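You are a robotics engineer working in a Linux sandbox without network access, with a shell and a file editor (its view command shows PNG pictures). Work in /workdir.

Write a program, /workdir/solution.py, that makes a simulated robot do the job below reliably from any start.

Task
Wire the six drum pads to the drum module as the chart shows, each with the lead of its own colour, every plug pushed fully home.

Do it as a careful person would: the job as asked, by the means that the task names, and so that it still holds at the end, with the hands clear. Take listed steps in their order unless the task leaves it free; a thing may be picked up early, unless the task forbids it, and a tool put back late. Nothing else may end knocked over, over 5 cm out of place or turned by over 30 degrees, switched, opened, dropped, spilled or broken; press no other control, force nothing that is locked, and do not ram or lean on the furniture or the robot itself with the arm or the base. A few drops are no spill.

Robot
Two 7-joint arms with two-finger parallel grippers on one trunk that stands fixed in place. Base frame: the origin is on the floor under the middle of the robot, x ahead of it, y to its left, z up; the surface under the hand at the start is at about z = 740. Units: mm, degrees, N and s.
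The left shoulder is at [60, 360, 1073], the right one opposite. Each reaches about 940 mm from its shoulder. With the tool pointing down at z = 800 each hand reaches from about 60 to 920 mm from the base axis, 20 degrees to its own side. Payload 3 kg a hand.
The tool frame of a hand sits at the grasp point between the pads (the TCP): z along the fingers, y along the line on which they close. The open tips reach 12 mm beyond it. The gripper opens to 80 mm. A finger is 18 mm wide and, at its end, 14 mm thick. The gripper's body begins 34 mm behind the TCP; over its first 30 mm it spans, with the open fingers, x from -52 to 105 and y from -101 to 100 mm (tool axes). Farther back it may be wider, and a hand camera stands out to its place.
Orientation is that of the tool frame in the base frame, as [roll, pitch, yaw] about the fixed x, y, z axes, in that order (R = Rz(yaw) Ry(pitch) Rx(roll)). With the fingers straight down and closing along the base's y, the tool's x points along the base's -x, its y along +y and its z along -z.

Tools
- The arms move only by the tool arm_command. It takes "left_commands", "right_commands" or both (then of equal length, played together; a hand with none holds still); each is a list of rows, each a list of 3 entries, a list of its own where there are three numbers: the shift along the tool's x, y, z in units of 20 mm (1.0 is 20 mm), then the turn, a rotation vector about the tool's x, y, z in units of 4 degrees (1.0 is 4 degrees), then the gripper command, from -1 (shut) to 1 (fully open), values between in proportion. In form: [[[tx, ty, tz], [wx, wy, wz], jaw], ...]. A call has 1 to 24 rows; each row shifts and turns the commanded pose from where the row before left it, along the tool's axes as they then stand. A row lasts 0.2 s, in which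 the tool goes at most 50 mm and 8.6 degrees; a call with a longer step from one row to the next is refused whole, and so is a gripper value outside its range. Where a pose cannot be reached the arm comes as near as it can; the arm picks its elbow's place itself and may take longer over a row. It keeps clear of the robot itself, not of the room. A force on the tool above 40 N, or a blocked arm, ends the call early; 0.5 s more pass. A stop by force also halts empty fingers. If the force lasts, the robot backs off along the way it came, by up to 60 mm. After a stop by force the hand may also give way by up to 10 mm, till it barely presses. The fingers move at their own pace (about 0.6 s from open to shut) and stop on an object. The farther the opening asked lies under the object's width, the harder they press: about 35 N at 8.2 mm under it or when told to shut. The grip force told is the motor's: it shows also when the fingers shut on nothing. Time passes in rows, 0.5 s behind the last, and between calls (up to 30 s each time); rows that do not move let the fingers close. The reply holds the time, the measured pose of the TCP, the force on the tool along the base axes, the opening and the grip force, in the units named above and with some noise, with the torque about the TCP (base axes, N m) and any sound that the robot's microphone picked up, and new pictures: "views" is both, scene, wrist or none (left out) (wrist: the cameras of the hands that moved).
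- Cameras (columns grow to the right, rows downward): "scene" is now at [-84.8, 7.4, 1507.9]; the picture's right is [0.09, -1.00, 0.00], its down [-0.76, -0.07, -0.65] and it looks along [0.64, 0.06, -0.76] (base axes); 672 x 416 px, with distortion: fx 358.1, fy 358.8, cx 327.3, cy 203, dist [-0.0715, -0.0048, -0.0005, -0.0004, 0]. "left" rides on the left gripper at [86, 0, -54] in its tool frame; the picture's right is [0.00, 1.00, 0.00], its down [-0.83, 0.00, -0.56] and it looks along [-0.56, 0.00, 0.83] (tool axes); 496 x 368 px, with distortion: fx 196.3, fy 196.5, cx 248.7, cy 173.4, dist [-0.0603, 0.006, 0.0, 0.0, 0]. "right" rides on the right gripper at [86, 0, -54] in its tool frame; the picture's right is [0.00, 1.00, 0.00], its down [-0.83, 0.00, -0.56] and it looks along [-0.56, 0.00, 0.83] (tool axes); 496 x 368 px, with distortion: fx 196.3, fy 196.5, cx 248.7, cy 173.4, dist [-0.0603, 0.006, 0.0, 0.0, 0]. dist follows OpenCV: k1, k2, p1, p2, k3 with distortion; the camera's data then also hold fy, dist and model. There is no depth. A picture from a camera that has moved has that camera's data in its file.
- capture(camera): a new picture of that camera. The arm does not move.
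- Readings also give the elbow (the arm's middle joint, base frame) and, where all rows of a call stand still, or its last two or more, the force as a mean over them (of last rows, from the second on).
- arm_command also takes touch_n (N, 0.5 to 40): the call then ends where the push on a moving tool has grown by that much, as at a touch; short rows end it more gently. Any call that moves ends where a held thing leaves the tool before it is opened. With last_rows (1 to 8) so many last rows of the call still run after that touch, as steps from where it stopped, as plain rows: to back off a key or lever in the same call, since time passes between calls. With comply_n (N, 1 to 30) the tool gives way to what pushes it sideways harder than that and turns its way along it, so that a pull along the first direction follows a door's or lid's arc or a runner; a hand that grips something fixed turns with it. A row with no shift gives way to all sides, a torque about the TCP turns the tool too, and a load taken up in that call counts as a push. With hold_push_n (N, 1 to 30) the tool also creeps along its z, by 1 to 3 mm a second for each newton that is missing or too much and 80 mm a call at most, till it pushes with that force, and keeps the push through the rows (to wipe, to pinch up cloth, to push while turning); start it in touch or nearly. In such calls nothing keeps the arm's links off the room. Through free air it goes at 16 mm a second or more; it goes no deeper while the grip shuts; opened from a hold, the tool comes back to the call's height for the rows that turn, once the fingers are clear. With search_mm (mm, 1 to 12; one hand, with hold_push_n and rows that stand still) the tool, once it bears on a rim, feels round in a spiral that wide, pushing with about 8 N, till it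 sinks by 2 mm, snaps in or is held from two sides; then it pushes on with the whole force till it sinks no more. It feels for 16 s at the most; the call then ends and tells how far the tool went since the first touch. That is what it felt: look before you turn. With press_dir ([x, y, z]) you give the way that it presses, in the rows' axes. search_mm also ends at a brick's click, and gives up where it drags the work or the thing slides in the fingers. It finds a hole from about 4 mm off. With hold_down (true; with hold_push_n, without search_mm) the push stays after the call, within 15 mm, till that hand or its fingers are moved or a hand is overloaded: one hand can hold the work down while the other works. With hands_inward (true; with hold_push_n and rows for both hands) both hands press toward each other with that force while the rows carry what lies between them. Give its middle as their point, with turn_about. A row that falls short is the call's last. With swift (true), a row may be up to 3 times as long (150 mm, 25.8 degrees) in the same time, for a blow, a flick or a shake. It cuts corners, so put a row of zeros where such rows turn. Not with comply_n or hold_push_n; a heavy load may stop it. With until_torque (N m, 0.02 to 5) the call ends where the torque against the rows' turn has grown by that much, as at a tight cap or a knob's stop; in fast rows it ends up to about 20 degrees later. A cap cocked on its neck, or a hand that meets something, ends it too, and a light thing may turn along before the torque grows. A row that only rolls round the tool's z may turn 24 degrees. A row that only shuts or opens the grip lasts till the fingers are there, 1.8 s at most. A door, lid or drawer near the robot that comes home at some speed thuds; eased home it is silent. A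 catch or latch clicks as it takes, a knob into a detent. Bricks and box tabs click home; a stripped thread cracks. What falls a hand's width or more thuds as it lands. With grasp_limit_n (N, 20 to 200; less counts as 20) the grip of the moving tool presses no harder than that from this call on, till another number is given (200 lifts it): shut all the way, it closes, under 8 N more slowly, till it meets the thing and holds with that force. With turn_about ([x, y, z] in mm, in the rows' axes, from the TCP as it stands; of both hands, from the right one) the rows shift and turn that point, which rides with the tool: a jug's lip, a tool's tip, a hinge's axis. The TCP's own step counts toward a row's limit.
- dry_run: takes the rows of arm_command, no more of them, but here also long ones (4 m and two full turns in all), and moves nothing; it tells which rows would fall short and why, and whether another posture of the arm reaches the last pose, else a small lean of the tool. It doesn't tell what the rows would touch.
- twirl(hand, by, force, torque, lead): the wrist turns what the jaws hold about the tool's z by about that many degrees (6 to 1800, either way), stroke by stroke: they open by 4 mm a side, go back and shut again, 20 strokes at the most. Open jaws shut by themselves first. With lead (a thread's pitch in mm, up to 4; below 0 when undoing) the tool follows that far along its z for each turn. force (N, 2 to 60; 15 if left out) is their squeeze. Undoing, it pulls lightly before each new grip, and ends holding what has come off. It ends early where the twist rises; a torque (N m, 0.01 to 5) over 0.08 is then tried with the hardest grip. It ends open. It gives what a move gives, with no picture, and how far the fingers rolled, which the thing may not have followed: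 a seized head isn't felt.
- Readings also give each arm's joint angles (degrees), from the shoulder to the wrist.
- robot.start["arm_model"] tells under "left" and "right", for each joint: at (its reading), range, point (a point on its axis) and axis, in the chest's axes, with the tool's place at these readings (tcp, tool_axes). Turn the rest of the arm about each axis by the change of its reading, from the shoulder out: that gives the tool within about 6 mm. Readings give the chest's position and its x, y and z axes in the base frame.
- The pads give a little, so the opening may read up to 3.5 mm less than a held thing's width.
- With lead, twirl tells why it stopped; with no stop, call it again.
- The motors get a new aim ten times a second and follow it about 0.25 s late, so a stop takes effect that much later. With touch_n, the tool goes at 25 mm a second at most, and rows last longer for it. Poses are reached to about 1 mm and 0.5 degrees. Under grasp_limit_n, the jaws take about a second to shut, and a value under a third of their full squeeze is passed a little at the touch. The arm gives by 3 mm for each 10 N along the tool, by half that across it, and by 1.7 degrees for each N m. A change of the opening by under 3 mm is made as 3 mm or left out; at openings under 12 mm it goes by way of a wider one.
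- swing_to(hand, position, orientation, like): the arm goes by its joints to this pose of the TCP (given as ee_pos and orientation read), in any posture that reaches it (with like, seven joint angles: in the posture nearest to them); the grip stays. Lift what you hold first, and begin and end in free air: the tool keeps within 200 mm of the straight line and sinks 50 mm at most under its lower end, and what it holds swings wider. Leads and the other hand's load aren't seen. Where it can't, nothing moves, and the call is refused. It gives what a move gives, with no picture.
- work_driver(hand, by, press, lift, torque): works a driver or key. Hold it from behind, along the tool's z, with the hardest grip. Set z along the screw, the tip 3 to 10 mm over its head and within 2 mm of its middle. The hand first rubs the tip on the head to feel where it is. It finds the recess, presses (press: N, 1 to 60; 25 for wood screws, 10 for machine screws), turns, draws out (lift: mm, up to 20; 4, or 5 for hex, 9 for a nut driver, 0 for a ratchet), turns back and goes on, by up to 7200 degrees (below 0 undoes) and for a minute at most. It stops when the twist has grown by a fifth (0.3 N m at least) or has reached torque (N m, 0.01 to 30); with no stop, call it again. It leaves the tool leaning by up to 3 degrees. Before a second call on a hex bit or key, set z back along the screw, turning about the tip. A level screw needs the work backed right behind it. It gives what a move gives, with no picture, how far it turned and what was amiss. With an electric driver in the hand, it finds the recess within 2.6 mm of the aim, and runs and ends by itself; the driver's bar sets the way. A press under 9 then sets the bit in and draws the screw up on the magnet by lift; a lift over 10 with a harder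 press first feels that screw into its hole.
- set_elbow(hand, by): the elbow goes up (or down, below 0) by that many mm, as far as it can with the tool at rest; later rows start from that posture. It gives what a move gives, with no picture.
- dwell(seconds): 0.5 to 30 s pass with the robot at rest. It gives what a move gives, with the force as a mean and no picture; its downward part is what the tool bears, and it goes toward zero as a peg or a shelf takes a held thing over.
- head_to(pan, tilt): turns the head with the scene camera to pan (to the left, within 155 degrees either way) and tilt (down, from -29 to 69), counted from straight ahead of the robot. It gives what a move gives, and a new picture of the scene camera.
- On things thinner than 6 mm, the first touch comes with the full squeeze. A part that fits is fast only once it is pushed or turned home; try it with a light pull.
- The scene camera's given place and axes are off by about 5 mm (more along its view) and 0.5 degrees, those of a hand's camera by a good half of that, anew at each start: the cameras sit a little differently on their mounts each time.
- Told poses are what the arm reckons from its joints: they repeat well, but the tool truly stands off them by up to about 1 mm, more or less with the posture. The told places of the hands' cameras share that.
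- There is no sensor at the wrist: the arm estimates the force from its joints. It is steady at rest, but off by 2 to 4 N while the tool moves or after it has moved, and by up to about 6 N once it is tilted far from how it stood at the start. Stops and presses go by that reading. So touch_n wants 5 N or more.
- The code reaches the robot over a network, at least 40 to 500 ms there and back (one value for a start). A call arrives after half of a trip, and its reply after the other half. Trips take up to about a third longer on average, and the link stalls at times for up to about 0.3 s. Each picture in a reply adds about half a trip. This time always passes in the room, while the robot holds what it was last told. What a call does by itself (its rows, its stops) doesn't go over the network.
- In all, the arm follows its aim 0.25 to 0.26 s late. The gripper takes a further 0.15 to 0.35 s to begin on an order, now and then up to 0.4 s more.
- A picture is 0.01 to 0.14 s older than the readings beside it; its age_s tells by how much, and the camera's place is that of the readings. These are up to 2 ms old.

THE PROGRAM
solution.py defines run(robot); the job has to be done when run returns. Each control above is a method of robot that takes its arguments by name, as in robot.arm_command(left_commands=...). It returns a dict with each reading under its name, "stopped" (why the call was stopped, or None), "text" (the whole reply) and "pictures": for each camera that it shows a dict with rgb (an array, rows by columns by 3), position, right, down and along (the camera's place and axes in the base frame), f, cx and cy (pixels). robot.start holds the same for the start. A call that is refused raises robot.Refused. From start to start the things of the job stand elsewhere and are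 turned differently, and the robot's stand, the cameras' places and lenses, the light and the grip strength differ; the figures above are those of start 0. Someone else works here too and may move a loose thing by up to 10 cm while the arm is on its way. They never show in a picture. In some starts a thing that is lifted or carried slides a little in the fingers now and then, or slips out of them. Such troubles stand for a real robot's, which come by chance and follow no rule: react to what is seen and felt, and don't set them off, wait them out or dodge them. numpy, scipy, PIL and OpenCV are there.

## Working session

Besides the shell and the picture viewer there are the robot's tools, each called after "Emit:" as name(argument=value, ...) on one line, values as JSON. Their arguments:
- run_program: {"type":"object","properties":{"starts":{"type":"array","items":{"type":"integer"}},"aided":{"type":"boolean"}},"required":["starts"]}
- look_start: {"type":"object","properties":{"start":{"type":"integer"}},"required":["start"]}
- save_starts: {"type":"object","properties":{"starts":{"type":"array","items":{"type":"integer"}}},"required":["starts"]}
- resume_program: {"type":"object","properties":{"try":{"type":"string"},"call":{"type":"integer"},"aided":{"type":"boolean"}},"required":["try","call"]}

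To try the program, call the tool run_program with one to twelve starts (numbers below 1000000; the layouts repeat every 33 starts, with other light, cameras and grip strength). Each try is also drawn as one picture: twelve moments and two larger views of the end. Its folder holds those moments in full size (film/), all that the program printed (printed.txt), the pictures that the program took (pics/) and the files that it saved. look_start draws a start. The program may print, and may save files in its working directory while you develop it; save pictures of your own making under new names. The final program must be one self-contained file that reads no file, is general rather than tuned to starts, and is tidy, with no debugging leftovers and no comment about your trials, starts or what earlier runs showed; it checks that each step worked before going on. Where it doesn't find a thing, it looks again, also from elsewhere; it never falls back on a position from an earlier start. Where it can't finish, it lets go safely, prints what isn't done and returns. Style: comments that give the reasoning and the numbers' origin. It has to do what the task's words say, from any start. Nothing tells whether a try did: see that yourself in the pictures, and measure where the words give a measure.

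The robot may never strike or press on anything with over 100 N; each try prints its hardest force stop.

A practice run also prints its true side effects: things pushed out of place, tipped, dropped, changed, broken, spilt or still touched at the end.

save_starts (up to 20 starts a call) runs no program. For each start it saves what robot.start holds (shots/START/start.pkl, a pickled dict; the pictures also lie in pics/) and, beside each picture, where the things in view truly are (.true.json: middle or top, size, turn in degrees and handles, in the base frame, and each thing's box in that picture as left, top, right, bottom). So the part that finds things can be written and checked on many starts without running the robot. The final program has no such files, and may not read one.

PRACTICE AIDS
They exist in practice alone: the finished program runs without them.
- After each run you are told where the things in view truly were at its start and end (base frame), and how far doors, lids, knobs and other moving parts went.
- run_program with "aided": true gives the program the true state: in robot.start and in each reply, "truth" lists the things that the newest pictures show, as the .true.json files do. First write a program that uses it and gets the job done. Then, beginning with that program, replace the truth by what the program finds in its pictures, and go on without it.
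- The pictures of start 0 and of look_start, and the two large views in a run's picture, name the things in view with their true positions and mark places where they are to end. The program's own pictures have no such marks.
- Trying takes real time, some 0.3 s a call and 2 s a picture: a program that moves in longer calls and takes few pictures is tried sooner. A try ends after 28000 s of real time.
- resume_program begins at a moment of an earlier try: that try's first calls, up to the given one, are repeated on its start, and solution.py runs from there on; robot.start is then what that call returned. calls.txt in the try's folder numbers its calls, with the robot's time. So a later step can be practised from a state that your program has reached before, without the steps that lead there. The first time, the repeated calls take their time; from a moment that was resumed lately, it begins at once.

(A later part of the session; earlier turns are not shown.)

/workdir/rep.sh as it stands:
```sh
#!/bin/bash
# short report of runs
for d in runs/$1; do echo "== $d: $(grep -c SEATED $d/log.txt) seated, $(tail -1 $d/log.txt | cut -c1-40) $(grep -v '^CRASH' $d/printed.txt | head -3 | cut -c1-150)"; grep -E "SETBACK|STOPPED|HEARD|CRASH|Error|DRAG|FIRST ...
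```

```bash
cd /workdir && ./rep.sh '019_*' 110
```

```text
== runs/019_start10: 12 seated,  1930 c1001 DONE 10 
  310 c177 SETBACK green 170.0: the fingers closed to 20 mm, which is not the barrel
  329 c189 SETBACK green 170.0: the fingers closed to 20 mm, which is not the barrel
  349 c201 SETBACK green 170.0: the fingers closed to 20 mm, which is not the barrel
  402 c234 SETBACK green 170.0: the plug did not stay in its socket
  561 c319 SETBACK orange -390.0: the plug did not snap home
  572 c328 SETBACK orange -390.0: the fingers closed to 23 mm, which is not the barrel
  583 c336 SETBACK orange -390.0: the fingers closed to 23 mm, which is not the barrel
  595 c346 SETBACK orange -390.0: the fingers closed to 23 mm, which is not the barrel
  608 c356 SETBACK orange -390.0: the fingers closed to 23 mm, which is not the barrel
  618 c364 SETBACK orange -390.0: the fingers closed to 23 mm, which is not the barrel
  630 c374 SETBACK orange -390.0: the fingers closed to 23 mm, which is not the barrel
  868 c505 CHECK FAILED -170.0
  868 c505 CHECK FAILED -390.0
  870 c507 SETBACK orange -390.0: the plug did not stay in its socket
  885 c515 SETBACK orange -390.0: the fingers came down on something
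  901 c525 SETBACK orange -390.0: the fingers came down on something
  918 c535 SETBACK orange -390.0: the fingers came down on something
  927 c540 DRAG [ 110. -202.] 32 to [155. -93.  45.]
 1033 c591 SETBACK yellow -170.0: the plug did not snap home
 1070 c608 SETBACK yellow -170.0: the plug did not snap home
 1105 c624 SETBACK yellow -170.0: the plug did not snap home
 1141 c640 SETBACK yellow -170.0: the plug did not snap home
 1177 c656 SETBACK yellow -170.0: the plug did not snap home
 1215 c674 SETBACK yellow -170.0: the plug did not snap home
 1252 c692 SETBACK yellow -170.0: the plug did not snap home
 1291 c710 SETBACK yellow -170.0: the plug did not snap home
 1298 c714 CHECK FAILED 170.0
 1309 c719 CHECK FAILED -170.0
 1350 c736 SETBACK green 170.0: the plug did not snap home
 1386 c752 SETBACK green 170.0: the plug did not snap home
 1421 c768 SETBACK green 170.0: the plug did not snap home
 1457 c784 SETBACK green 170.0: the plug did not snap home
 1493 c800 SETBACK green 170.0: the plug did not snap home
 1531 c818 SETBACK green 170.0: the plug did not snap home
 1568 c836 SETBACK green 170.0: the plug did not snap home
 1606 c854 SETBACK green 170.0: the plug did not snap home
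 1650 c873 SETBACK yellow -170.0: the plug did not snap home
 1687 c890 SETBACK yellow -170.0: the plug did not snap home
 1724 c907 SETBACK yellow -170.0: the plug did not snap home
 1760 c923 SETBACK yellow -170.0: the plug did not snap home
 1797 c940 SETBACK yellow -170.0: the plug did not snap home
 1834 c957 SETBACK yellow -170.0: the plug did not snap home
 1871 c974 SETBACK yellow -170.0: the plug did not snap home
 1907 c990 SETBACK yellow -170.0: the plug did not snap home
 1925 c999 CHECK FAILED -170.0
== runs/019_start11: 12 seated,  1459 c785 DONE 11 
  460 c269 STOPPED stopped in row 17 (right hand): the held thing left the tool; the commanded pose is now the
  460 c269 SETBACK orange -390.0: stopped in row 17 (right hand): the held thing left the tool; the commanded 
  831 c481 CHECK FAILED 390.0
  881 c505 SETBACK red 390.0: the plug did not snap home
  917 c522 SETBACK red 390.0: the plug did not snap home
  954 c540 SETBACK red 390.0: the plug did not snap home
  996 c561 SETBACK red 390.0: the plug did not snap home
 1032 c579 SETBACK red 390.0: the plug did not snap home
 1068 c595 SETBACK red 390.0: the plug did not snap home
 1104 c613 SETBACK red 390.0: the plug did not snap home
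 1140 c630 SETBACK red 390.0: the plug did not snap home
 1142 c632 CHECK FAILED 390.0
 1195 c657 SETBACK red 390.0: the plug did not snap home
 1231 c675 SETBACK red 390.0: the plug did not snap home
 1266 c691 SETBACK red 390.0: the plug did not snap home
 1302 c709 SETBACK red 390.0: the plug did not snap home
 1340 c727 SETBACK red 390.0: the plug did not snap home
 1374 c743 SETBACK red 390.0: the plug did not snap home
 1409 c759 SETBACK red 390.0: the plug did not snap home
 1444 c776 SETBACK red 390.0: the plug did not snap home
== runs/019_start14: 11 seated,  2762 c1273 DONE 9 
  425 c222 SETBACK green -18.0: the plug did not snap home
  442 c231 SETBACK green -18.0: the fingers closed to 23 mm, which is not the barrel
  458 c239 SETBACK green -18.0: the fingers closed to 23 mm, which is not the barrel
  474 c247 SETBACK green -18.0: the fingers closed to 23 mm, which is not the barrel
  833 c432 SETBACK yellow 18.0: the plug did not snap home
  873 c450 SETBACK yellow 18.0: the plug did not snap home
  913 c467 SETBACK yellow 18.0: the plug did not snap home
  952 c484 SETBACK yellow 18.0: the plug did not snap home
  990 c500 SETBACK yellow 18.0: the plug did not snap home
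 1031 c518 SETBACK yellow 18.0: the plug did not snap home
 1071 c536 SETBACK yellow 18.0: the plug did not snap home
 1110 c553 SETBACK yellow 18.0: the plug did not snap home
 1124 c560 CHECK FAILED 54.0
 1124 c560 CHECK FAILED 18.0
 1133 c564 CHECK FAILED -170.0
 1178 c582 SETBACK red 54.0: the plug did not snap home
 1216 c598 SETBACK red 54.0: the plug did not snap home
 1262 c617 SETBACK red 54.0: the plug did not snap home
 1265 c619 STOPPED stopped in row 3 (left hand): the force on the tool passed its limit at 46 N (the readings 
 1265 c619 SETBACK red 54.0: stopped in row 3 (left hand): the force on the tool passed its limit at 46 N (the
 1270 c623 SETBACK red 54.0: the arm fell short
 1271 c624 STOPPED stopped in row 2 (left hand): the force on the tool passed its limit at 54 N (the readings 
 1271 c624 SETBACK red 54.0: stopped in row 2 (left hand): the force on the tool passed its limit at 54 N (the
 1274 c626 SETBACK red 54.0: the arm fell short
 1314 c644 STOPPED stopped in row 2 (left hand): the held thing left the tool; the commanded pose is now the m
 1314 c644 SETBACK red 54.0: the plug did not snap home
 1360 c663 SETBACK yellow -170.0: the plug did not snap home
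 1403 c681 SETBACK yellow -170.0: the plug did not snap home
 1444 c698 SETBACK yellow -170.0: the plug did not snap home
 1482 c715 SETBACK yellow -170.0: the plug did not snap home
 1524 c733 SETBACK yellow -170.0: the plug did not snap home
 1568 c752 SETBACK yellow -170.0: the plug did not snap home
 1610 c770 SETBACK yellow -170.0: the plug did not snap home
 1649 c788 SETBACK yellow -170.0: the plug did not snap home
 1689 c805 SETBACK yellow 18.0: the plug did not snap home
 1735 c825 SETBACK yellow 18.0: the plug did not snap home
 1773 c841 SETBACK yellow 18.0: the plug did not snap home
 1810 c857 SETBACK yellow 18.0: the plug did not snap home
 1855 c876 SETBACK yellow 18.0: the plug did not snap home
 1894 c893 SETBACK yellow 18.0: the plug did not snap home
 1932 c909 SETBACK yellow 18.0: the plug did not snap home
 1970 c925 SETBACK yellow 18.0: the plug did not snap home
 1982 c931 CHECK FAILED 18.0
 1991 c935 CHECK FAILED -170.0
 2039 c954 SETBACK red 54.0: the plug did not snap home
 2077 c970 SETBACK red 54.0: the plug did not snap home
 2080 c972 SETBACK red 54.0: the arm fell short
 2082 c973 STOPPED stopped in row 2 (left hand): the force on the tool passed its limit at 45 N (the readings 
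 2082 c973 SETBACK red 54.0: stopped in row 2 (left hand): the force on the tool passed its limit at 45 N (the
 2084 c975 SETBACK red 54.0: the arm fell short
 2087 c977 SETBACK red 54.0: the arm fell short
 2088 c978 STOPPED stopped in row 2 (left hand): the force on the tool passed its limit at 46 N (the readings 
 2088 c978 SETBACK red 54.0: stopped in row 2 (left hand): the force on the tool passed its limit at 46 N (the
 2090 c980 SETBACK red 54.0: the arm fell short
 2138 c1001 SETBACK yellow -170.0: the plug did not snap home
 2182 c1021 SETBACK yellow -170.0: the plug did not snap home
 2222 c1039 SETBACK yellow -170.0: the plug did not snap home
 2261 c1056 SETBACK yellow -170.0: the plug did not snap home
 2299 c1072 SETBACK yellow -170.0: the plug did not snap home
 2345 c1091 SETBACK yellow -170.0: the plug did not snap home
 2385 c1109 SETBACK yellow -170.0: the plug did not snap home
 2425 c1126 SETBACK yellow -170.0: the plug did not snap home
 2466 c1144 SETBACK yellow 18.0: the plug did not snap home
 2504 c1160 SETBACK yellow 18.0: the plug did not snap home
 2543 c1177 SETBACK yellow 18.0: the plug did not snap home
 2581 c1193 SETBACK yellow 18.0: the plug did not snap home
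 2621 c1211 SETBACK yellow 18.0: the plug did not snap home
 2661 c1229 SETBACK yellow 18.0: the plug did not snap home
 2700 c1246 SETBACK yellow 18.0: the plug did not snap home
 2737 c1262 SETBACK yellow 18.0: the plug did not snap home
 2749 c1268 CHECK FAILED 18.0
 2757 c1271 CHECK FAILED -170.0
== runs/019_start16: 12 seated,  1111 c594 DONE 11 
  463 c256 STOPPED stopped in row 2 (right hand): the force on the tool passed its limit at 41 N (the readings
  463 c256 SETBACK orange -390.0: the plug did not snap home
  465 c258 STOPPED stopped in row 1 (right hand): the force on the tool passed its limit at 51 N (the readings
  466 c259 STOPPED stopped in row 2 (right hand): the force on the tool passed its limit at 44 N (the readings
  466 c259 SETBACK orange -390.0: stopped in row 2 (right hand): the force on the tool passed its limit at 44 
  468 c261 STOPPED stopped in row 1 (right hand): the force on the tool passed its limit at 46 N (the readings
  470 c262 STOPPED stopped in row 3 (right hand): the force on the tool passed its limit at 46 N (the readings
  470 c262 SETBACK orange -390.0: stopped in row 3 (right hand): the force on the tool passed its limit at 46 
  472 c264 STOPPED stopped in row 1 (right hand): the force on the tool passed its limit at 43 N (the readings
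  473 c265 STOPPED stopped in row 3 (right hand): the force on the tool passed its limit at 46 N (the readings
  473 c265 SETBACK orange -390.0: stopped in row 3 (right hand): the force on the tool passed its limit at 46 
  475 c267 STOPPED stopped in row 1 (right hand): the force on the tool passed its limit at 44 N (the readings
  476 c268 STOPPED stopped in row 3 (right hand): the force on the tool passed its limit at 45 N (the readings
  476 c268 SETBACK orange -390.0: stopped in row 3 (right hand): the force on the tool passed its limit at 45 
  478 c270 STOPPED stopped in row 1 (right hand): the force on the tool passed its limit at 43 N (the readings
  480 c271 STOPPED stopped in row 3 (right hand): the force on the tool passed its limit at 44 N (the readings
  480 c271 SETBACK orange -390.0: stopped in row 3 (right hand): the force on the tool passed its limit at 44 
  482 c273 STOPPED stopped in row 1 (right hand): the force on the tool passed its limit at 43 N (the readings
  483 c274 STOPPED stopped in row 3 (right hand): the force on the tool passed its limit at 45 N (the readings
  483 c274 SETBACK orange -390.0: stopped in row 3 (right hand): the force on the tool passed its limit at 45 
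  485 c276 STOPPED stopped in row 1 (right hand): the force on the tool passed its limit at 44 N (the readings
  486 c277 STOPPED stopped in row 3 (right hand): the force on the tool passed its limit at 46 N (the readings
  486 c277 SETBACK orange -390.0: stopped in row 3 (right hand): the force on the tool passed its limit at 46 
  488 c279 STOPPED stopped in row 1 (right hand): the force on the tool passed its limit at 44 N (the readings
  489 c280 STOPPED stopped in row 3 (right hand): the force on the tool passed its limit at 50 N (the readings
  491 c281 STOPPED stopped in row 2 (right hand): the force on the tool passed its limit at 45 N (the readings
  492 c282 STOPPED stopped (right hand): the force on the tool passed its limit at 44 N (the readings are from
  498 c286 SETBACK orange -54.0: the orange plug is no longer there
  500 c287 STOPPED stopped in row 4 (right hand): the force on the tool passed its limit at 62 N (the readings
  503 c289 STOPPED stopped (right hand): the force on the tool passed its limit at 55 N (the readings are from
  761 c429 CHECK FAILED -390.0
  795 c449 CHECK FAILED -170.0
  831 c465 SETBACK yellow -170.0: the plug did not snap home
  869 c483 SETBACK yellow -170.0: the plug did not snap home
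  907 c501 SETBACK yellow -170.0: the plug did not snap home
  943 c517 SETBACK yellow -170.0: the plug did not snap home
  980 c534 SETBACK yellow -170.0: the plug did not snap home
 1016 c550 SETBACK yellow -170.0: the plug did not snap home
 1051 c566 SETBACK yellow -170.0: the plug did not snap home
 1088 c583 SETBACK yellow -170.0: the plug did not snap home
== runs/019_start17: 12 seated,  1230 c702 DONE 11 
  425 c256 STOPPED stopped in row 5 (left hand): the held thing left the tool; the commanded pose is now the m
  425 c256 SETBACK green 170.0: stopped in row 5 (left hand): the held thing left the tool; the commanded pose
  441 c266 STOPPED stopped in row 2 (left hand): the held thing left the tool; the commanded pose is now the m
  441 c266 SETBACK green 170.0: stopped in row 2 (left hand): the held thing left the tool; the commanded pose
  463 c280 STOPPED stopped in row 5 (left hand): the held thing left the tool; the commanded pose is now the m
  463 c280 SETBACK green 170.0: stopped in row 5 (left hand): the held thing left the tool; the commanded pose
  660 c388 STOPPED stopped in row 12 (left hand): the held thing left the tool; the commanded pose is now the 
  660 c388 SETBACK white 280.0: stopped in row 12 (left hand): the held thing left the tool; the commanded pos
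  754 c441 CHECK FAILED -170.0
  788 c457 SETBACK yellow -170.0: the plug did not snap home
  813 c471 SETBACK yellow -170.0: the plug did not snap home
  836 c486 SETBACK yellow -170.0: the plug did not snap home
  862 c500 SETBACK yellow -170.0: the plug did not snap home
  886 c514 SETBACK yellow -170.0: the plug did not snap home
  911 c529 SETBACK yellow -170.0: the plug did not snap home
  935 c543 SETBACK yellow -170.0: the plug did not snap home
  961 c557 SETBACK yellow -170.0: the plug did not snap home
  977 c565 CHECK FAILED -170.0
 1019 c585 SETBACK yellow -170.0: the plug did not snap home
 1044 c599 SETBACK yellow -170.0: the plug did not snap home
 1070 c613 SETBACK yellow -170.0: the plug did not snap home
 1096 c629 SETBACK yellow -170.0: the plug did not snap home
 1122 c645 SETBACK yellow -170.0: the plug did not snap home
 1143 c658 SETBACK yellow -170.0: the plug did not snap home
 1169 c672 SETBACK yellow -170.0: the plug did not snap home
 1208 c690 STOPPED stopped in row 2 (right hand): the force on the tool passed its limit at 40 N (the readings
 1208 c690 SETBACK yellow -170.0: the plug did not snap home
 1225 c700 CHECK FAILED -170.0
== runs/019_start18: 12 seated,  1240 c616 DONE 11 
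  723 c361 CHECK FAILED 170.0
  780 c384 STOPPED stopped in row 2 (left hand): the force on the tool passed its limit at 40 N (the readings 
  780 c384 SETBACK green 170.0: the plug did not snap home
  807 c398 SETBACK green 170.0: the plug did not snap home
  836 c413 SETBACK green 170.0: the plug did not snap home
  862 c426 SETBACK green 170.0: the plug did not snap home
  885 c439 SETBACK green 170.0: the plug did not snap home
  920 c456 SETBACK green 170.0: the plug did not snap home
  955 c473 SETBACK green 170.0: the plug did not snap home
  986 c489 SETBACK green 170.0: the plug did not snap home
  988 c491 CHECK FAILED 170.0
 1045 c513 SETBACK green 170.0: the plug did not snap home
 1069 c526 SETBACK green 170.0: the plug did not snap home
 1092 c539 SETBACK green 170.0: the plug did not snap home
 1121 c554 SETBACK green 170.0: the plug did not snap home
 1142 c566 SETBACK green 170.0: the plug did not snap home
 1167 c579 SETBACK green 170.0: the plug did not snap home
 1193 c592 SETBACK green 170.0: the plug did not snap home
 1219 c606 SETBACK green 170.0: the plug did not snap home
== runs/019_start2: 11 seated,  2571 c1245 DONE 9 
  164 c91 SETBACK blue -90.0: the plug did not stay in its socket
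  357 c191 SETBACK red 54.0: the plug did not snap home
  457 c242 SETBACK green -18.0: no loose green plug is in sight
  477 c252 SETBACK green -18.0: no loose green plug is in sight
  496 c262 SETBACK green -18.0: no loose green plug is in sight
  517 c273 SETBACK green -18.0: no loose green plug is in sight
  536 c283 SETBACK green -18.0: no loose green plug is in sight
  557 c294 SETBACK green -18.0: no loose green plug is in sight
  576 c304 SETBACK green -18.0: no loose green plug is in sight
  597 c315 SETBACK green -18.0: no loose green plug is in sight
  861 c453 STOPPED stopped in row 1 (right hand): the force on the tool passed its limit at 40 N (the readings
  939 c498 CHECK FAILED 170.0
  942 c500 CHECK FAILED -18.0
  950 c504 CHECK FAILED -170.0
  994 c523 SETBACK green 170.0: the plug did not snap home
 1038 c542 SETBACK green 170.0: the plug did not snap home
 1075 c558 SETBACK green 170.0: the plug did not snap home
 1113 c575 SETBACK green 170.0: the plug did not snap home
 1150 c591 SETBACK green 170.0: the plug did not snap home
 1188 c608 SETBACK green 170.0: the plug did not snap home
 1226 c625 SETBACK green 170.0: the plug did not snap home
 1264 c642 STOPPED stopped in row 2 (left hand): the force on the tool passed its limit at 40 N (the readings 
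 1264 c642 SETBACK green 170.0: the plug did not snap home
 1286 c654 SETBACK green -18.0: no loose green plug is in sight
 1306 c664 SETBACK green -18.0: no loose green plug is in sight
 1326 c675 SETBACK green -18.0: no loose green plug is in sight
 1346 c686 SETBACK green -18.0: no loose green plug is in sight
 1365 c696 SETBACK green -18.0: no loose green plug is in sight
 1384 c706 SETBACK green -18.0: no loose green plug is in sight
 1403 c716 SETBACK green -18.0: no loose green plug is in sight
 1424 c727 SETBACK green -18.0: no loose green plug is in sight
 1470 c747 SETBACK yellow -170.0: the plug did not snap home
 1507 c763 SETBACK yellow -170.0: the plug did not snap home
 1543 c779 SETBACK yellow -170.0: the plug did not snap home
 1582 c797 SETBACK yellow -170.0: the plug did not snap home
 1618 c813 SETBACK yellow -170.0: the plug did not snap home
 1656 c829 SETBACK yellow -170.0: the plug did not snap home
 1695 c847 SETBACK yellow -170.0: the plug did not snap home
 1734 c865 SETBACK yellow -170.0: the plug did not snap home
 1740 c868 CHECK FAILED 170.0
 1743 c870 CHECK FAILED -18.0
 1750 c873 CHECK FAILED -170.0
 1792 c890 SETBACK green 170.0: the plug did not snap home
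 1830 c907 SETBACK green 170.0: the plug did not snap home
 1875 c927 SETBACK green 170.0: the plug did not snap home
 1914 c945 SETBACK green 170.0: the plug did not snap home
 1953 c963 SETBACK green 170.0: the plug did not snap home
 1991 c980 SETBACK green 170.0: the plug did not snap home
 2030 c998 SETBACK green 170.0: the plug did not snap home
 2067 c1014 SETBACK green 170.0: the plug did not snap home
 2088 c1025 SETBACK green -18.0: no loose green plug is in sight
 2109 c1035 SETBACK green -18.0: no loose green plug is in sight
 2132 c1046 SETBACK green -18.0: no loose green plug is in sight
 2153 c1056 SETBACK green -18.0: no loose green plug is in sight
 2175 c1067 SETBACK green -18.0: no loose green plug is in sight
 2199 c1078 SETBACK green -18.0: no loose green plug is in sight
 2221 c1089 SETBACK green -18.0: no loose green plug is in sight
 2243 c1100 SETBACK green -18.0: no loose green plug is in sight
 2287 c1118 SETBACK yellow -170.0: the plug did not snap home
 2327 c1136 SETBACK yellow -170.0: the plug did not snap home
 2363 c1152 SETBACK yellow -170.0: the plug did not snap home
 2400 c1168 SETBACK yellow -170.0: the plug did not snap home
 2437 c1184 SETBACK yellow -170.0: the plug did not snap home
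 2473 c1200 SETBACK yellow -170.0: the plug did not snap home
 2511 c1217 SETBACK yellow -170.0: the plug did not snap home
 2550 c1234 SETBACK yellow -170.0: the plug did not snap home
 2560 c1240 CHECK FAILED -18.0
 2567 c1243 CHECK FAILED -170.0
== runs/019_start3: 12 seated,   648 c371 DONE 12 
  539 c309 SETBACK white 280.0: the white plug is no longer there
== runs/019_start4: 12 seated,  1285 c684 DONE 11 
  743 c406 CHECK FAILED -170.0
  789 c426 SETBACK yellow -170.0: the plug did not snap home
  816 c440 SETBACK yellow -170.0: the plug did not snap home
  848 c456 STOPPED stopped in row 2 (right hand): the force on the tool passed its limit at 40 N (the readings
  848 c456 SETBACK yellow -170.0: the plug did not snap home
  878 c473 STOPPED stopped in row 2 (right hand): the force on the tool passed its limit at 40 N (the readings
  878 c473 SETBACK yellow -170.0: the plug did not snap home
  906 c488 SETBACK yellow -170.0: the plug did not snap home
  934 c504 SETBACK yellow -170.0: the plug did not snap home
  963 c520 SETBACK yellow -170.0: the plug did not snap home
  994 c536 SETBACK yellow -170.0: the plug did not snap home
 1055 c563 SETBACK yellow -170.0: the plug did not snap home
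 1084 c578 SETBACK yellow -170.0: the plug did not snap home
 1114 c594 STOPPED stopped in row 2 (right hand): the force on the tool passed its limit at 40 N (the readings
 1114 c594 SETBACK yellow -170.0: the plug did not snap home
 1144 c610 STOPPED stopped in row 2 (right hand): the force on the tool passed its limit at 40 N (the readings
 1144 c610 SETBACK yellow -170.0: the plug did not snap home
 1171 c625 SETBACK yellow -170.0: the plug did not snap home
 1205 c642 STOPPED stopped in row 2 (right hand): the force on the tool passed its limit at 40 N (the readings
 1205 c642 SETBACK yellow -170.0: the plug did not snap home
 1235 c658 SETBACK yellow -170.0: the plug did not snap home
 1262 c672 STOPPED stopped in row 2 (right hand): the force on the tool passed its limit at 40 N (the readings
 1262 c672 SETBACK yellow -170.0: the plug did not snap home
== runs/019_start6: 12 seated,  1583 c920 DONE 11 
   73 c45 HEARD thud
   73 c45 STOPPED stopped in row 5 (left hand): the held thing left the tool; the commanded pose is now the me
   73 c45 SETBACK red 390.0: stopped in row 5 (left hand): the held thing left the tool; the commanded pose is
  425 c262 HEARD thud
  425 c262 STOPPED stopped in row 13 (right hand): the held thing left the tool; the commanded pose is now the
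  425 c262 SETBACK orange -390.0: stopped in row 13 (right hand): the held thing left the tool; the commanded 
  442 c273 SETBACK orange -390.0: the fingers closed to 20 mm, which is not the barrel
  459 c284 STOPPED stopped in row 2 (right hand): the held thing left the tool; the commanded pose is now the 
  459 c284 SETBACK orange -390.0: stopped in row 2 (right hand): the held thing left the tool; the commanded p
  477 c296 STOPPED stopped in row 2 (right hand): the force on the tool passed its limit at 40 N (the readings
  477 c296 SETBACK orange -390.0: stopped in row 2 (right hand): the force on the tool passed its limit at 40 
  485 c301 DRAG [ 224. -363.] -74 to [ 240. -469.   45.]
  548 c338 SETBACK orange -390.0: the plug did not stay in its socket
  614 c387 SETBACK orange -390.0: the plug did not find its socket
  843 c520 CHECK FAILED -170.0
  843 c520 CHECK FAILED -390.0
  862 c531 DRAG [ 262. -265.] 51 to [ 156. -235.   45.]
  905 c554 SETBACK orange -390.0: the fingers closed to 18 mm, which is not the barrel
  925 c566 SETBACK orange -390.0: the fingers closed to 20 mm, which is not the barrel
  945 c578 SETBACK orange -390.0: the fingers closed to 20 mm, which is not the barrel
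  974 c594 STOPPED stopped in row 19 (right hand): the held thing left the tool; the commanded pose is now the
  974 c594 SETBACK orange -390.0: stopped in row 19 (right hand): the held thing left the tool; the commanded 
 1049 c633 SETBACK yellow -170.0: the plug did not snap home
 1080 c650 SETBACK yellow -170.0: the plug did not snap home
 1110 c666 STOPPED stopped in row 8 (right hand): the force on the tool passed its limit at 40 N (the readings
 1114 c669 SETBACK yellow -170.0: the plug did not snap home
 1148 c686 SETBACK yellow -170.0: the plug did not snap home
 1165 c697 STOPPED stopped in row 9 (right hand): the force on the tool passed its limit at 40 N (the readings
 1168 c700 SETBACK yellow -170.0: the plug did not snap home
 1204 c719 SETBACK yellow -170.0: the plug did not snap home
 1240 c738 SETBACK yellow -170.0: the plug did not snap home
 1278 c757 SETBACK yellow -170.0: the plug did not snap home
 1329 c783 SETBACK yellow -170.0: the plug did not snap home
 1364 c802 SETBACK yellow -170.0: the plug did not snap home
 1396 c820 SETBACK yellow -170.0: the plug did not snap home
 1433 c838 STOPPED stopped in row 2 (right hand): the force on the tool passed its limit at 40 N (the readings
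 1433 c838 SETBACK yellow -170.0: the plug did not snap home
 1464 c855 SETBACK yellow -170.0: the plug did not snap home
 1497 c873 SETBACK yellow -170.0: the plug did not snap home
 1529 c891 STOPPED stopped in row 2 (right hand): the force on the tool passed its limit at 40 N (the readings
 1529 c891 SETBACK yellow -170.0: the plug did not snap home
 1560 c908 STOPPED stopped in row 2 (right hand): the force on the tool passed its limit at 40 N (the readings
 1560 c908 SETBACK yellow -170.0: the plug did not snap home
== runs/019_start8: 12 seated,  1506 c700 DONE 11 
  440 c224 SETBACK green -18.0: the plug slipped at the socket
  445 c227 SETBACK green -18.0: the plug did not stay in its socket
  796 c398 CHECK FAILED -170.0
  838 c415 SETBACK yellow -170.0: the plug did not snap home
  877 c431 SETBACK yellow -170.0: the plug did not snap home
  909 c445 STOPPED stopped in row 13 (right hand): the force on the tool passed its limit at 40 N (the reading
  914 c448 SETBACK yellow -170.0: the plug did not snap home
  965 c469 SETBACK yellow -170.0: the plug did not snap home
 1005 c486 SETBACK yellow -170.0: the plug did not snap home
 1033 c498 STOPPED stopped in row 10 (right hand): the force on the tool passed its limit at 40 N (the reading
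 1038 c501 SETBACK yellow -170.0: the plug did not snap home
 1089 c522 STOPPED stopped in row 2 (right hand): the force on the tool passed its limit at 40 N (the readings
 1089 c522 SETBACK yellow -170.0: the plug did not snap home
 1142 c544 SETBACK yellow -170.0: the plug did not snap home
 1159 c552 CHECK FAILED -170.0
 1201 c569 SETBACK yellow -170.0: the plug did not snap home
 1243 c586 SETBACK yellow -170.0: the plug did not snap home
 1285 c604 SETBACK yellow -170.0: the plug did not snap home
 1314 c617 STOPPED stopped in row 12 (right hand): the force on the tool passed its limit at 40 N (the reading
 1319 c620 SETBACK yellow -170.0: the plug did not snap home
 1359 c637 SETBACK yellow -170.0: the plug did not snap home
 1400 c654 SETBACK yellow -170.0: the plug did not snap home
 1442 c672 SETBACK yellow -170.0: the plug did not snap home
 1482 c689 SETBACK yellow -170.0: the plug did not snap home
 1501 c698 CHECK FAILED -170.0
== runs/019_start9: 12 seated,  1708 c853 DONE 10 
  724 c363 CHECK FAILED 170.0
  727 c365 CHECK FAILED -90.0
  784 c389 SETBACK blue -90.0: the plug did not snap home
  810 c403 SETBACK blue -90.0: the plug did not snap home
  831 c415 SETBACK blue -90.0: the plug did not snap home
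  856 c428 SETBACK blue -90.0: the plug did not snap home
  883 c443 SETBACK blue -90.0: the plug did not snap home
  904 c455 SETBACK blue -90.0: the plug did not snap home
  929 c468 SETBACK blue -90.0: the plug did not snap home
  954 c482 SETBACK blue -90.0: the plug did not snap home
  999 c500 SETBACK green 170.0: the plug did not snap home
 1029 c515 SETBACK green 170.0: the plug did not snap home
 1064 c532 SETBACK green 170.0: the plug did not snap home
 1098 c549 SETBACK green 170.0: the plug did not snap home
 1124 c563 SETBACK green 170.0: the plug did not snap home
 1154 c579 SETBACK green 170.0: the plug did not snap home
 1184 c595 SETBACK green 170.0: the plug did not snap home
 1216 c610 SETBACK green 170.0: the plug did not snap home
 1221 c614 CHECK FAILED -90.0
 1269 c633 SETBACK blue -90.0: the plug did not snap home
 1292 c645 SETBACK blue -90.0: the plug did not snap home
 1316 c658 SETBACK blue -90.0: the plug did not snap home
 1338 c670 SETBACK blue -90.0: the plug did not snap home
 1359 c682 SETBACK blue -90.0: the plug did not snap home
 1384 c695 SETBACK blue -90.0: the plug did not snap home
 1418 c712 SETBACK blue -90.0: the plug did not snap home
 1440 c724 SETBACK blue -90.0: the plug did not snap home
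 1486 c742 SETBACK green 170.0: the plug did not snap home
 1510 c755 SETBACK green 170.0: the plug did not snap home
 1536 c769 SETBACK green 170.0: the plug did not snap home
 1565 c783 SETBACK green 170.0: the plug did not snap home
 1597 c799 SETBACK green 170.0: the plug did not snap home
 1629 c814 SETBACK green 170.0: the plug did not snap home
 1655 c828 SETBACK green 170.0: the plug did not snap home
 1688 c843 SETBACK green 170.0: the plug did not snap home
 1689 c845 CHECK FAILED 170.0
 1693 c847 CHECK FAILED -90.0
```

```bash
cd /workdir && cat sh.py st.py | head -70; grep -B14 -m1 "CHECK FAILED" runs/019_start4/log.txt | cut -c1-120; ls runs/019_start4/pics | tail -60 | tr '\n' ' '
```

```text
import sys,glob,cv2,numpy as np,os
def pics(d):
    calls=[int(l.split()[0]) for l in open(d+'/calls.txt') if l.split()[3] in('capture','head_to')]
    F=[f for f in sorted(glob.glob(d+'/pics/*.png'),key=lambda f:int(os.path.basename(f).split('_')[0])) if not os.path.basename(f).startswith('000')]
    return list(zip(calls[len(calls)-len(F):] if len(F)<len(calls) else calls,F))
if __name__=='__main__':
  ims=[]; sc=1
  for arg in sys.argv[1:]:
    if ':' not in arg: sc=float(arg); continue
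    run,rng=arg.split(':'); d=glob.glob('runs/'+run)[0]
    for part in rng.split(','):
      a,b=(part.split('-')*2)[:2]
      for n,f in pics(d):
        if int(a)<=n<=int(b):
            im=cv2.imread(f); im=im[::-1,::-1][48:] if 'scene' not in f else im[30:350,90:586]
            im=cv2.resize(im,None,fx=sc,fy=sc,interpolation=cv2.INTER_AREA); cv2.putText(im,run.split('start')[-1]+':'+str(n),(5,20),0,0.6,(0,0,255),2); ims.append(im)
  k=min(int(3/sc+0.01),len(ims))
  while len(ims)%k: ims.append(ims[0]*0)
  cv2.imwrite('v/a.png', np.vstack([np.hstack(ims[i:i+k]) for i in range(0,len(ims),k)])); print(len(ims))
# one line per grip
import sys,glob,re
for d in sorted(glob.glob('runs/'+sys.argv[1])):
    out=''
    for l in open(d+'/log.txt'):
        w=l.split()
        if len(w)<3: continue
        v=lambda: ' '.join(re.search(r'\[(.*?)\]',l).group(1).split())
        if w[2]=='close':
            m=re.search(r'\] (\S+) (\S+) (\w+) turned (\S+) lean (\S+) tips (\S+) (\S+) (\S+) cost (\S+)',l).groups()
            out+='\n%s:%s %s h%s s%s %s%+d L%d t%s c%s'%(d.split('start')[-1],w[1],','.join('%.0f'%float(x) for x in v().split()),m[0],m[1],m[2][0],float(m[3]),float(m[4]),m[5],m[8])
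        elif w[2]=='touch': out+=' e'+w[5]
        elif w[2]=='gap': out+=' g'+w[3]
        elif w[2] in('fed','searched'): out+=' %s[%s]'%(w[2][0].upper(),v())
        elif w[2]=='socket' and 'SEATED' not in out[-3:] and not out.endswith('OK'): out+=' (out%s h%s)'%(w[5],w[9])
        elif w[2]=='push': out+=' %s'%w[3].replace('.0','')
        elif w[2]=='SEATED': out+=' OK'
        elif w[2]=='SETBACK': out+=' !'+l.split(': ',1)[1].strip()[:28]
    print('\n'.join(x for x in out.splitlines() if len(sys.argv)<3 or re.search(sys.argv[2],x)))
  727 c397 swung [-24.2, -25.6, 0.2, 148.0, 0.0, 57.7, -24.0] [-0.1  0.   0.4]
  730 c399 socket 390.0 out 1.9 side -0.8 heading -3.6 score 0.67
  730 c399 socket 280.0 out 1.1 side -0.4 heading 0.0 score 1.04
  730 c399 socket 170.0 out 1.9 side 0.4 heading 0.0 score 0.60
  733 c401 socket 90.0 out 0.2 side 2.0 heading 2.4 score 0.93
  733 c401 socket 54.0 out 1.9 side 0.6 heading 0.0 score 0.74
  733 c401 socket 18.0 out 1.9 side 0.4 heading 0.0 score 0.80
  733 c401 socket -18.0 out 1.1 side -0.6 heading -1.8 score 0.85
  733 c401 socket -54.0 out 1.9 side -0.6 heading 0.0 score 0.79
  733 c401 socket -90.0 out 1.9 side -0.2 heading 1.8 score 0.70
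  740 c404 swung [-24.3, -25.6, 0.3, 148.1, 0.3, 57.4, -24.0] [0.4 0.5 0.4]
  743 c406 socket -170.0 out 1.4 side -1.2 heading -4.3 score 0.68
  743 c406 socket -280.0 out 1.0 side -0.4 heading -0.1 score 0.86
  743 c406 socket -390.0 out 0.7 side 0.8 heading 2.3 score 0.67
  743 c406 CHECK FAILED -170.0
404_right.json 404_right.png 412_right.json 412_right.png 415_right.json 415_right.png 427_right.json 427_right.png 434_right.json 434_right.png 449_left.json 449_left.png 451_left.json 451_left.png 456_right.json 456_right.png 459_right.json 459_right.png 480_right.json 480_right.png 494_right.json 494_right.png 512_right.json 512_right.png 530_right.json 530_right.png 544_right.json 544_right.png 561_right.json 561_right.png 577_right.json 577_right.png 595_left.json 595_left.png 597_left.json 597_left.png 600_right.json 600_right.png 602_right.json 602_right.png 622_right.json 622_right.png 638_right.json 638_right.png 655_right.json 655_right.png 672_right.json 672_right.png 686_right.json 686_right.png 705_right.json 705_right.png 720_right.json 720_right.png 738_left.json 738_left.png 740_left.json 740_left.png 743_right.json 743_right.png 
```

```bash
cd /workdir && python - <<'E'
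import glob,re,collections
for d in sorted(glob.glob('runs/019_*')):
    L=[l.split() for l in open(d+'/log.txt') if ' socket ' in l and 'out' in l and 'SETBACK' not in l]
    by=collections.defaultdict(list)
    for w in L: by[w[1]].append(w)
    groups=[g for g in by.values() if len(g)>1][:3]
    print(d[-7:], ' '.join('%5s'%w[5] for g in groups for w in g))
    print('       ', ' '.join('%5s'%w[11] for g in groups for w in g))
E
python st.py '019_start14' | cut -c1-260 | head -20
```

```text
start10   1.1  -1.0   1.9  -0.0   1.9   1.1   1.1   1.1   1.9   1.8   1.2  -0.0
         0.68  1.00  0.63  0.92  0.71  0.78  0.81  0.80  0.73  0.66  0.87  0.00
start11   0.4  -1.0   0.2  -0.4   1.5   1.9   1.9   1.3   0.9   1.7   1.1   1.7
         0.65  0.98  0.53  0.89  0.72  0.79  0.84  0.79  0.68  0.70  0.87  0.67
start14   0.6  -1.0   1.3  -0.2   1.4   3.9   1.3   1.1   1.3   1.2   1.0   0.7
         0.61  1.00  0.61  0.52  0.67  0.80  0.85  0.81  0.73  0.69  0.83  0.68
start16   0.9   0.0   1.0  -1.0   1.1   0.9   1.1   1.0  -0.0   1.8   1.7   5.8
         0.65  0.98  0.60  0.93  0.72  0.77  0.85  0.81  0.62  0.69  0.88  0.55
start17   0.9  -1.0   0.8  -0.0   1.1   1.0   0.8   1.0   1.0   1.6   1.0   1.2
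         0.66  0.91  0.53  0.90  0.66  0.73  0.80  0.81  0.70  0.67  0.84  0.71
start18   1.1  -0.0   0.7  -0.8   0.9   0.9   0.8   1.0   0.9   1.9   1.1   1.7
         0.69  1.00  0.66  0.97  0.74  0.80  0.83  0.77  0.69  0.69  0.90  0.68
_start2   1.1  -0.0   1.2  -0.0   1.9   1.9   1.4   1.9   1.9   1.4   1.0   0.9
         0.68  0.92  0.65  0.98  0.75  0.82  0.00  0.74  0.69  0.69  0.85  0.68
_start3   1.2  -0.0   1.2  -1.1   1.1   1.1   1.1   1.1   1.1   1.2   1.0   1.1
         0.68  0.98  0.63  0.89  0.72  0.79  0.86  0.79  0.70  0.68  0.88  0.67
_start4   1.9   1.1   1.9   0.2   1.9   1.9   1.1   1.9   1.9   1.4   1.0   0.7
         0.67  1.04  0.60  0.93  0.74  0.80  0.85  0.79  0.70  0.68  0.86  0.67
_start6   0.9   0.0   1.1   0.0   1.9   1.9   1.9   1.1   2.1   1.7   0.9  -0.0
         0.66  1.01  0.68  0.94  0.74  0.79  0.83  0.79  0.74  0.68  0.82  0.00
_start8   0.9   0.0   1.1  -0.8   1.1   0.9   1.0   1.0   1.0   1.4   1.0   0.9
         0.64  1.01  0.66  0.97  0.70  0.74  0.84  0.79  0.72  0.69  0.67  0.68
_start9   1.1   0.0   1.4  -0.0   1.9   1.9   1.7   1.9   1.1   1.8   1.0   0.9
         0.66  0.79  0.66  0.94  0.68  0.76  0.80  0.80  0.79  0.63  0.86  0.67

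14:c37 37,-119 h93 s0.83 e-90 L16 t8.1 c5.3 e-0.8 g30.8 F[8.2 -0.3 -1.1] (out20.9 h-3.1) 0 2 OK
14:c72 77,-141 h95 s0.86 e-90 L0 t10.7 c3.6 e-0.6 g30.8 F[10.2 0.3 -0.6] (out19.1 h0.5) 0 -2 OK
14:c108 42,74 h-78 s0.86 e+90 L0 t10.7 c3.6 e-1.2 g30.8 F[9.5 0.3 -0.4] (out20.1 h0.2) 0 2 OK
14:c141 89,141 h-84 s0.88 e+90 L0 t10.7 c3.6 e-1.0 g30.8 F[11. 0.1 -1.] (out19.9 h-1.0) 0 2 OK
14:c175 132,165 h-80 s0.83 s+0 L0 t0.6 c1.6 e-1.8 g13.2 F[14.4 0.4 -0.4] -0 2 OK
14:c199 169,140 h-58 s0.52 s+0 L0 t0.6 c0.2 e-1.4 g13.2 F[14.5 0.1 -0.3] -0 2 4 0 6 -2 8 -4 !the plug did not snap home (out3.0 h-0.4) !the fingers closed to 23 mm, (out3.0 h0.2) !the fingers closed to 23 mm, (out3.0 h0.2) !the fingers closed to 23 mm, (out3.0
14:c267 141,-110 h90 s0.83 s+0 L0 t0.6 c0.3 e-0.9 g13.0 F[13.8 0.4 -0.8] -0 2 OK
14:c292 182,-214 h74 s0.73 e-90 L0 t10.7 c6.8 e-0.6 g30.8 F[9.7 0.5 -0.6] (out19.1 h-0.1) 0 2 4 OK
14:c332 210,54 h-81 s0.86 s+0 L0 t0.6 c1.2 e2.5 g13.0 F[14. 0.4 -0.] -0 2 OK
14:c355 268,62 h-89 s0.67 s+0 L0 t0.6 c0.3 e-1.6 g13.3 F[14.2 0.3 0.2] -0 2 OK
14:c382 219,-81 h95 s0.81 s+0 L0 t0.6 c0.3 e-0.9 g13.0 F[14.4 0.5 -0.5] -0 2 OK
14:c407 262,-72 h94 s0.83 s+0 L0 t0.6 c0.3 e-1.1 g13.2 F[13.7 0.2 -0.3] -0 2 4 0 6 -2 8 -4 !the plug did not snap home (out3.0 h-0.1) 0 2 -2 4 -4 6 -6 !the plug did not snap home (out3.0 h-0.1) 0 2 -2 4 -4 6 -6 !the plug did not snap home (out3.0 h-0.1) 0 2 -2
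```

```bash
cd /workdir && python sh.py '019_start14:410-435,555-565' 1; grep -n -A22 "c4[01][0-9] close" runs/019_start14/log.txt | cut -c1-140 | tail -32
```

```text
6
144:  775 c407 close [262.1 -72.3] 94 0.83 sides turned 0.0 lean 0.0 tips 0.6 -4.0 0.0 cost 0.3
145-  784 c412 touch True early -1.1 [ 1.  -0.2  2.5]
146-  787 c414 gap 13.2
147-  797 c420 ready [ 0.  -0.7  0.8] [33.9, 55.0, 0.4, 77.4, -0.4, 47.7, 34.7] 
148-  801 c421 fed [13.7  0.2 -0.3] [-5.5  0.5  1.8]
149-  803 c422   push -0.0 [27.2  0.8 41.3] [-11.6   0.    4.2] 13.2  
150-  806 c423   push 2.0 [22.8  1.2 41.8] [-21.4  -4.    6. ] 13.3  
151-  808 c424   push 4.0 [22.3  1.1 42. ] [-20.6  -3.4   4. ] 13.3  
152-  811 c425   push 0.0 [22.3  0.7 41. ] [-22.8  -4.3   6.3] 13.3  
153-  815 c426   push 6.0 [21.2  1.  41.9] [-20.6  -4.1   2.6] 13.2  
154-  818 c427   push -2.0 [20.8  0.7 40.6] [-21.4  -3.2   7.3] 13.3  
155-  823 c428   push 8.0 [19.3  0.9 41.4] [-18.9  -2.5  -0.5] 13.2  
156-  827 c429   push -4.0 [18.8  0.9 39.9] [-21.5  -3.2   6.6] 13.2  
157-  833 c432 SETBACK yellow 18.0: the plug did not snap home
158-  834 c434 socket 18.0 out 3.0 side -0.4 heading -0.1 score 0.88
159-  842 c439 regrip 13.2 [-0.6  1.7 -1.1]
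160-  846 c441   push 0.0 [22.   0.9 39.8] [-23.6  -3.    4. ] 13.2  
161-  849 c442   push 2.0 [21.4  1.  39.6] [-25.4  -3.5   3.4] 13.2  
162-  852 c443   push -2.0 [20.7  0.7 39. ] [-24.8  -3.6   6.5] 13.0  
163-  855 c444   push 4.0 [19.8  1.  39.8] [-23.6  -3.3   3.8] 13.0  
164-  859 c445   push -4.0 [18.8  0.8 38.4] [-27.5  -4.8   7.2] 13.0  
165-  863 c446   push 6.0 [17.3  0.9 39.6] [-25.   -4.1   1.7] 13.2  
166-  868 c447   push -6.0 [16.6  0.8 38.1] [-28.3  -4.5   6.5] 13.2  
```

View /workdir/v/a.png

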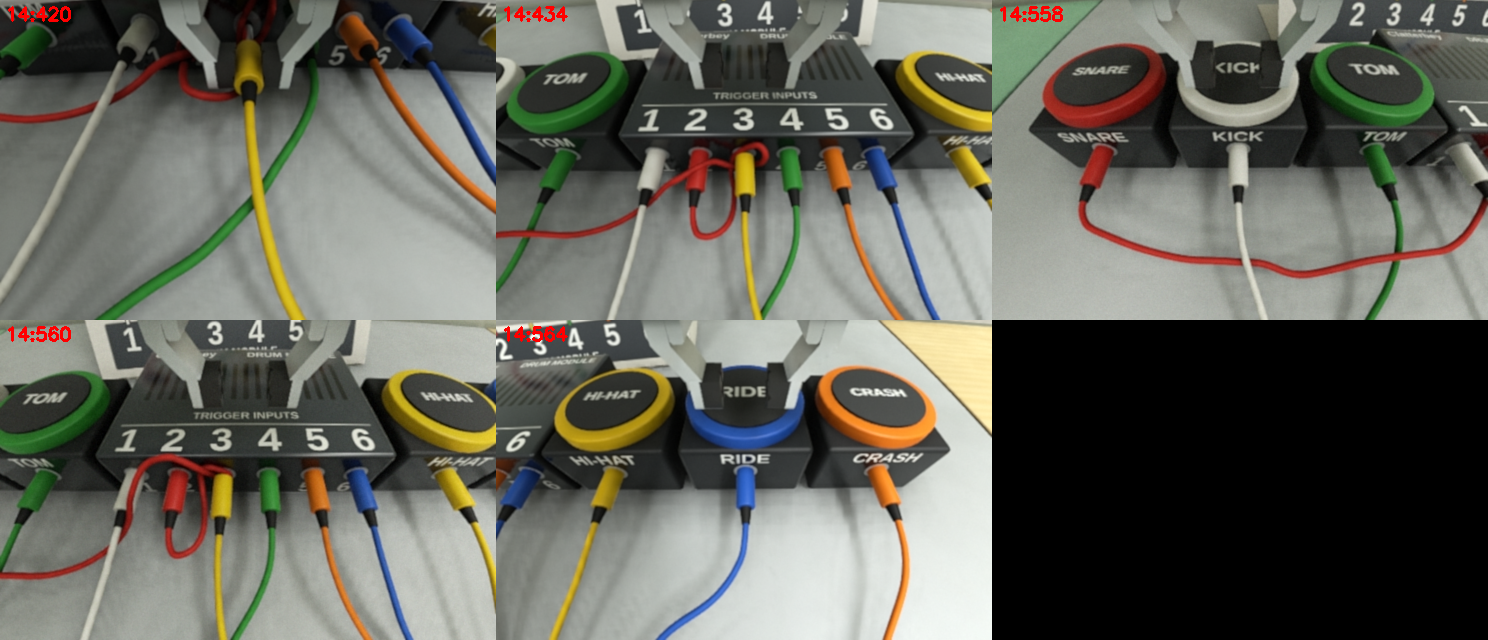

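```bash
cd /workdir && python sh.py '019_start14:100-245' 0.75; sed -n '/c108 close/,/c247/p' runs/019_start14/log.txt | grep -v push | cut -c1-130
```

```text
20
  204 c108 close [42.4 73.7] -78 0.86 ends turned 90.0 lean 0.0 tips 10.7 0.0 0.0 cost 3.6
  212 c111 touch True early -1.2 [-0.5  1.7  0.5]
  214 c113 gap 30.8
  225 c120 ready [-0.1  1.8 -0.1] [12.1, 37.2, -18.2, 111.9, 19.6, 34.2, 71.0] 
  229 c121 fed [ 9.5  0.3 -0.4] [-1.5  0.9 -1. ]
  237 c127 socket 390.0 out 20.1 side 0.4 heading 0.2 score 0.88
  243 c130 regrip 13.3 [0.3 2.3 0.5]
  255 c137 SEATED red 390.0
  258 c139 red 54.0 [(array([ 89., 141.]), -84, 0.76)] 3.6
  262 c141 close [ 88.9 141. ] -84 0.88 ends turned 90.0 lean 0.0 tips 10.7 0.0 0.0 cost 3.6
  270 c144 touch True early -1.0 [0.9 2.4 2. ]
  273 c146 gap 30.8
  284 c153 ready [-0.8  0.8  0.9] [24.8, 41.5, -2.7, 102.4, 27.4, 33.7, 90.4] 
  288 c154 fed [11.   0.1 -1. ] [-3.3  2.  -0.2]
  297 c160 socket 54.0 out 19.9 side 0.8 heading -1.0 score 0.85
  304 c164 regrip 12.9 [0.7 1.7 0.6]
  317 c171 SEATED red 54.0
  320 c173 green 170.0 [(array([132., 166.]), -80, 0.8), (array([171., 160.]), -80, 0.45)] 0.8
  325 c175 close [131.6 165.2] -80 0.83 sides turned 0.0 lean 0.0 tips 0.6 0.0 0.0 cost 1.6
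  334 c179 touch True early -1.8 [-0.6  1.8  1.7]
  336 c181 gap 13.2
  347 c188 ready [ 0.2  2.6 -0.4] [13.9, 39.0, 0.3, 108.2, -0.5, 32.8, 14.7] 
  351 c189 fed [14.4  0.4 -0.4] [-5.2  4.8  1. ]
  362 c195 SEATED green 170.0
  365 c197 green -18.0 [(array([170., 140.]), -58, 0.41)] 0.2
  370 c199 close [169.4 140.2] -58 0.52 sides turned 0.0 lean 0.0 tips 0.6 -4.0 0.0 cost 0.2
  377 c202 touch True early -1.4 [0.3 3.  2. ]
  380 c204 gap 13.2
  389 c210 ready [-0.1  2.8  2.1] [27.9, 48.6, 1.8, 89.6, -1.9, 42.0, 30.8] 
  393 c211 fed [14.5  0.1 -0.3] [-4.8  3.6  1. ]
  425 c222 SETBACK green -18.0: the plug did not snap home
  426 c224 socket -18.0 out 3.0 side -0.8 heading -0.4 score 0.89
  437 c228 regrip 14.8 [-2.9  7.2  3.4]
  442 c231 SETBACK green -18.0: the fingers closed to 23 mm, which is not the barrel
  443 c233 socket -18.0 out 3.0 side -0.6 heading 0.2 score 0.98
  453 c236 regrip 14.8 [-2.1  5.5  0.7]
  458 c239 SETBACK green -18.0: the fingers closed to 23 mm, which is not the barrel
  459 c241 socket -18.0 out 3.0 side -0.6 heading 0.2 score 0.99
  468 c244 regrip 14.8 [-1.9  5.   1.3]
  474 c247 SETBACK green -18.0: the fingers closed to 23 mm, which is not the barrel
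```

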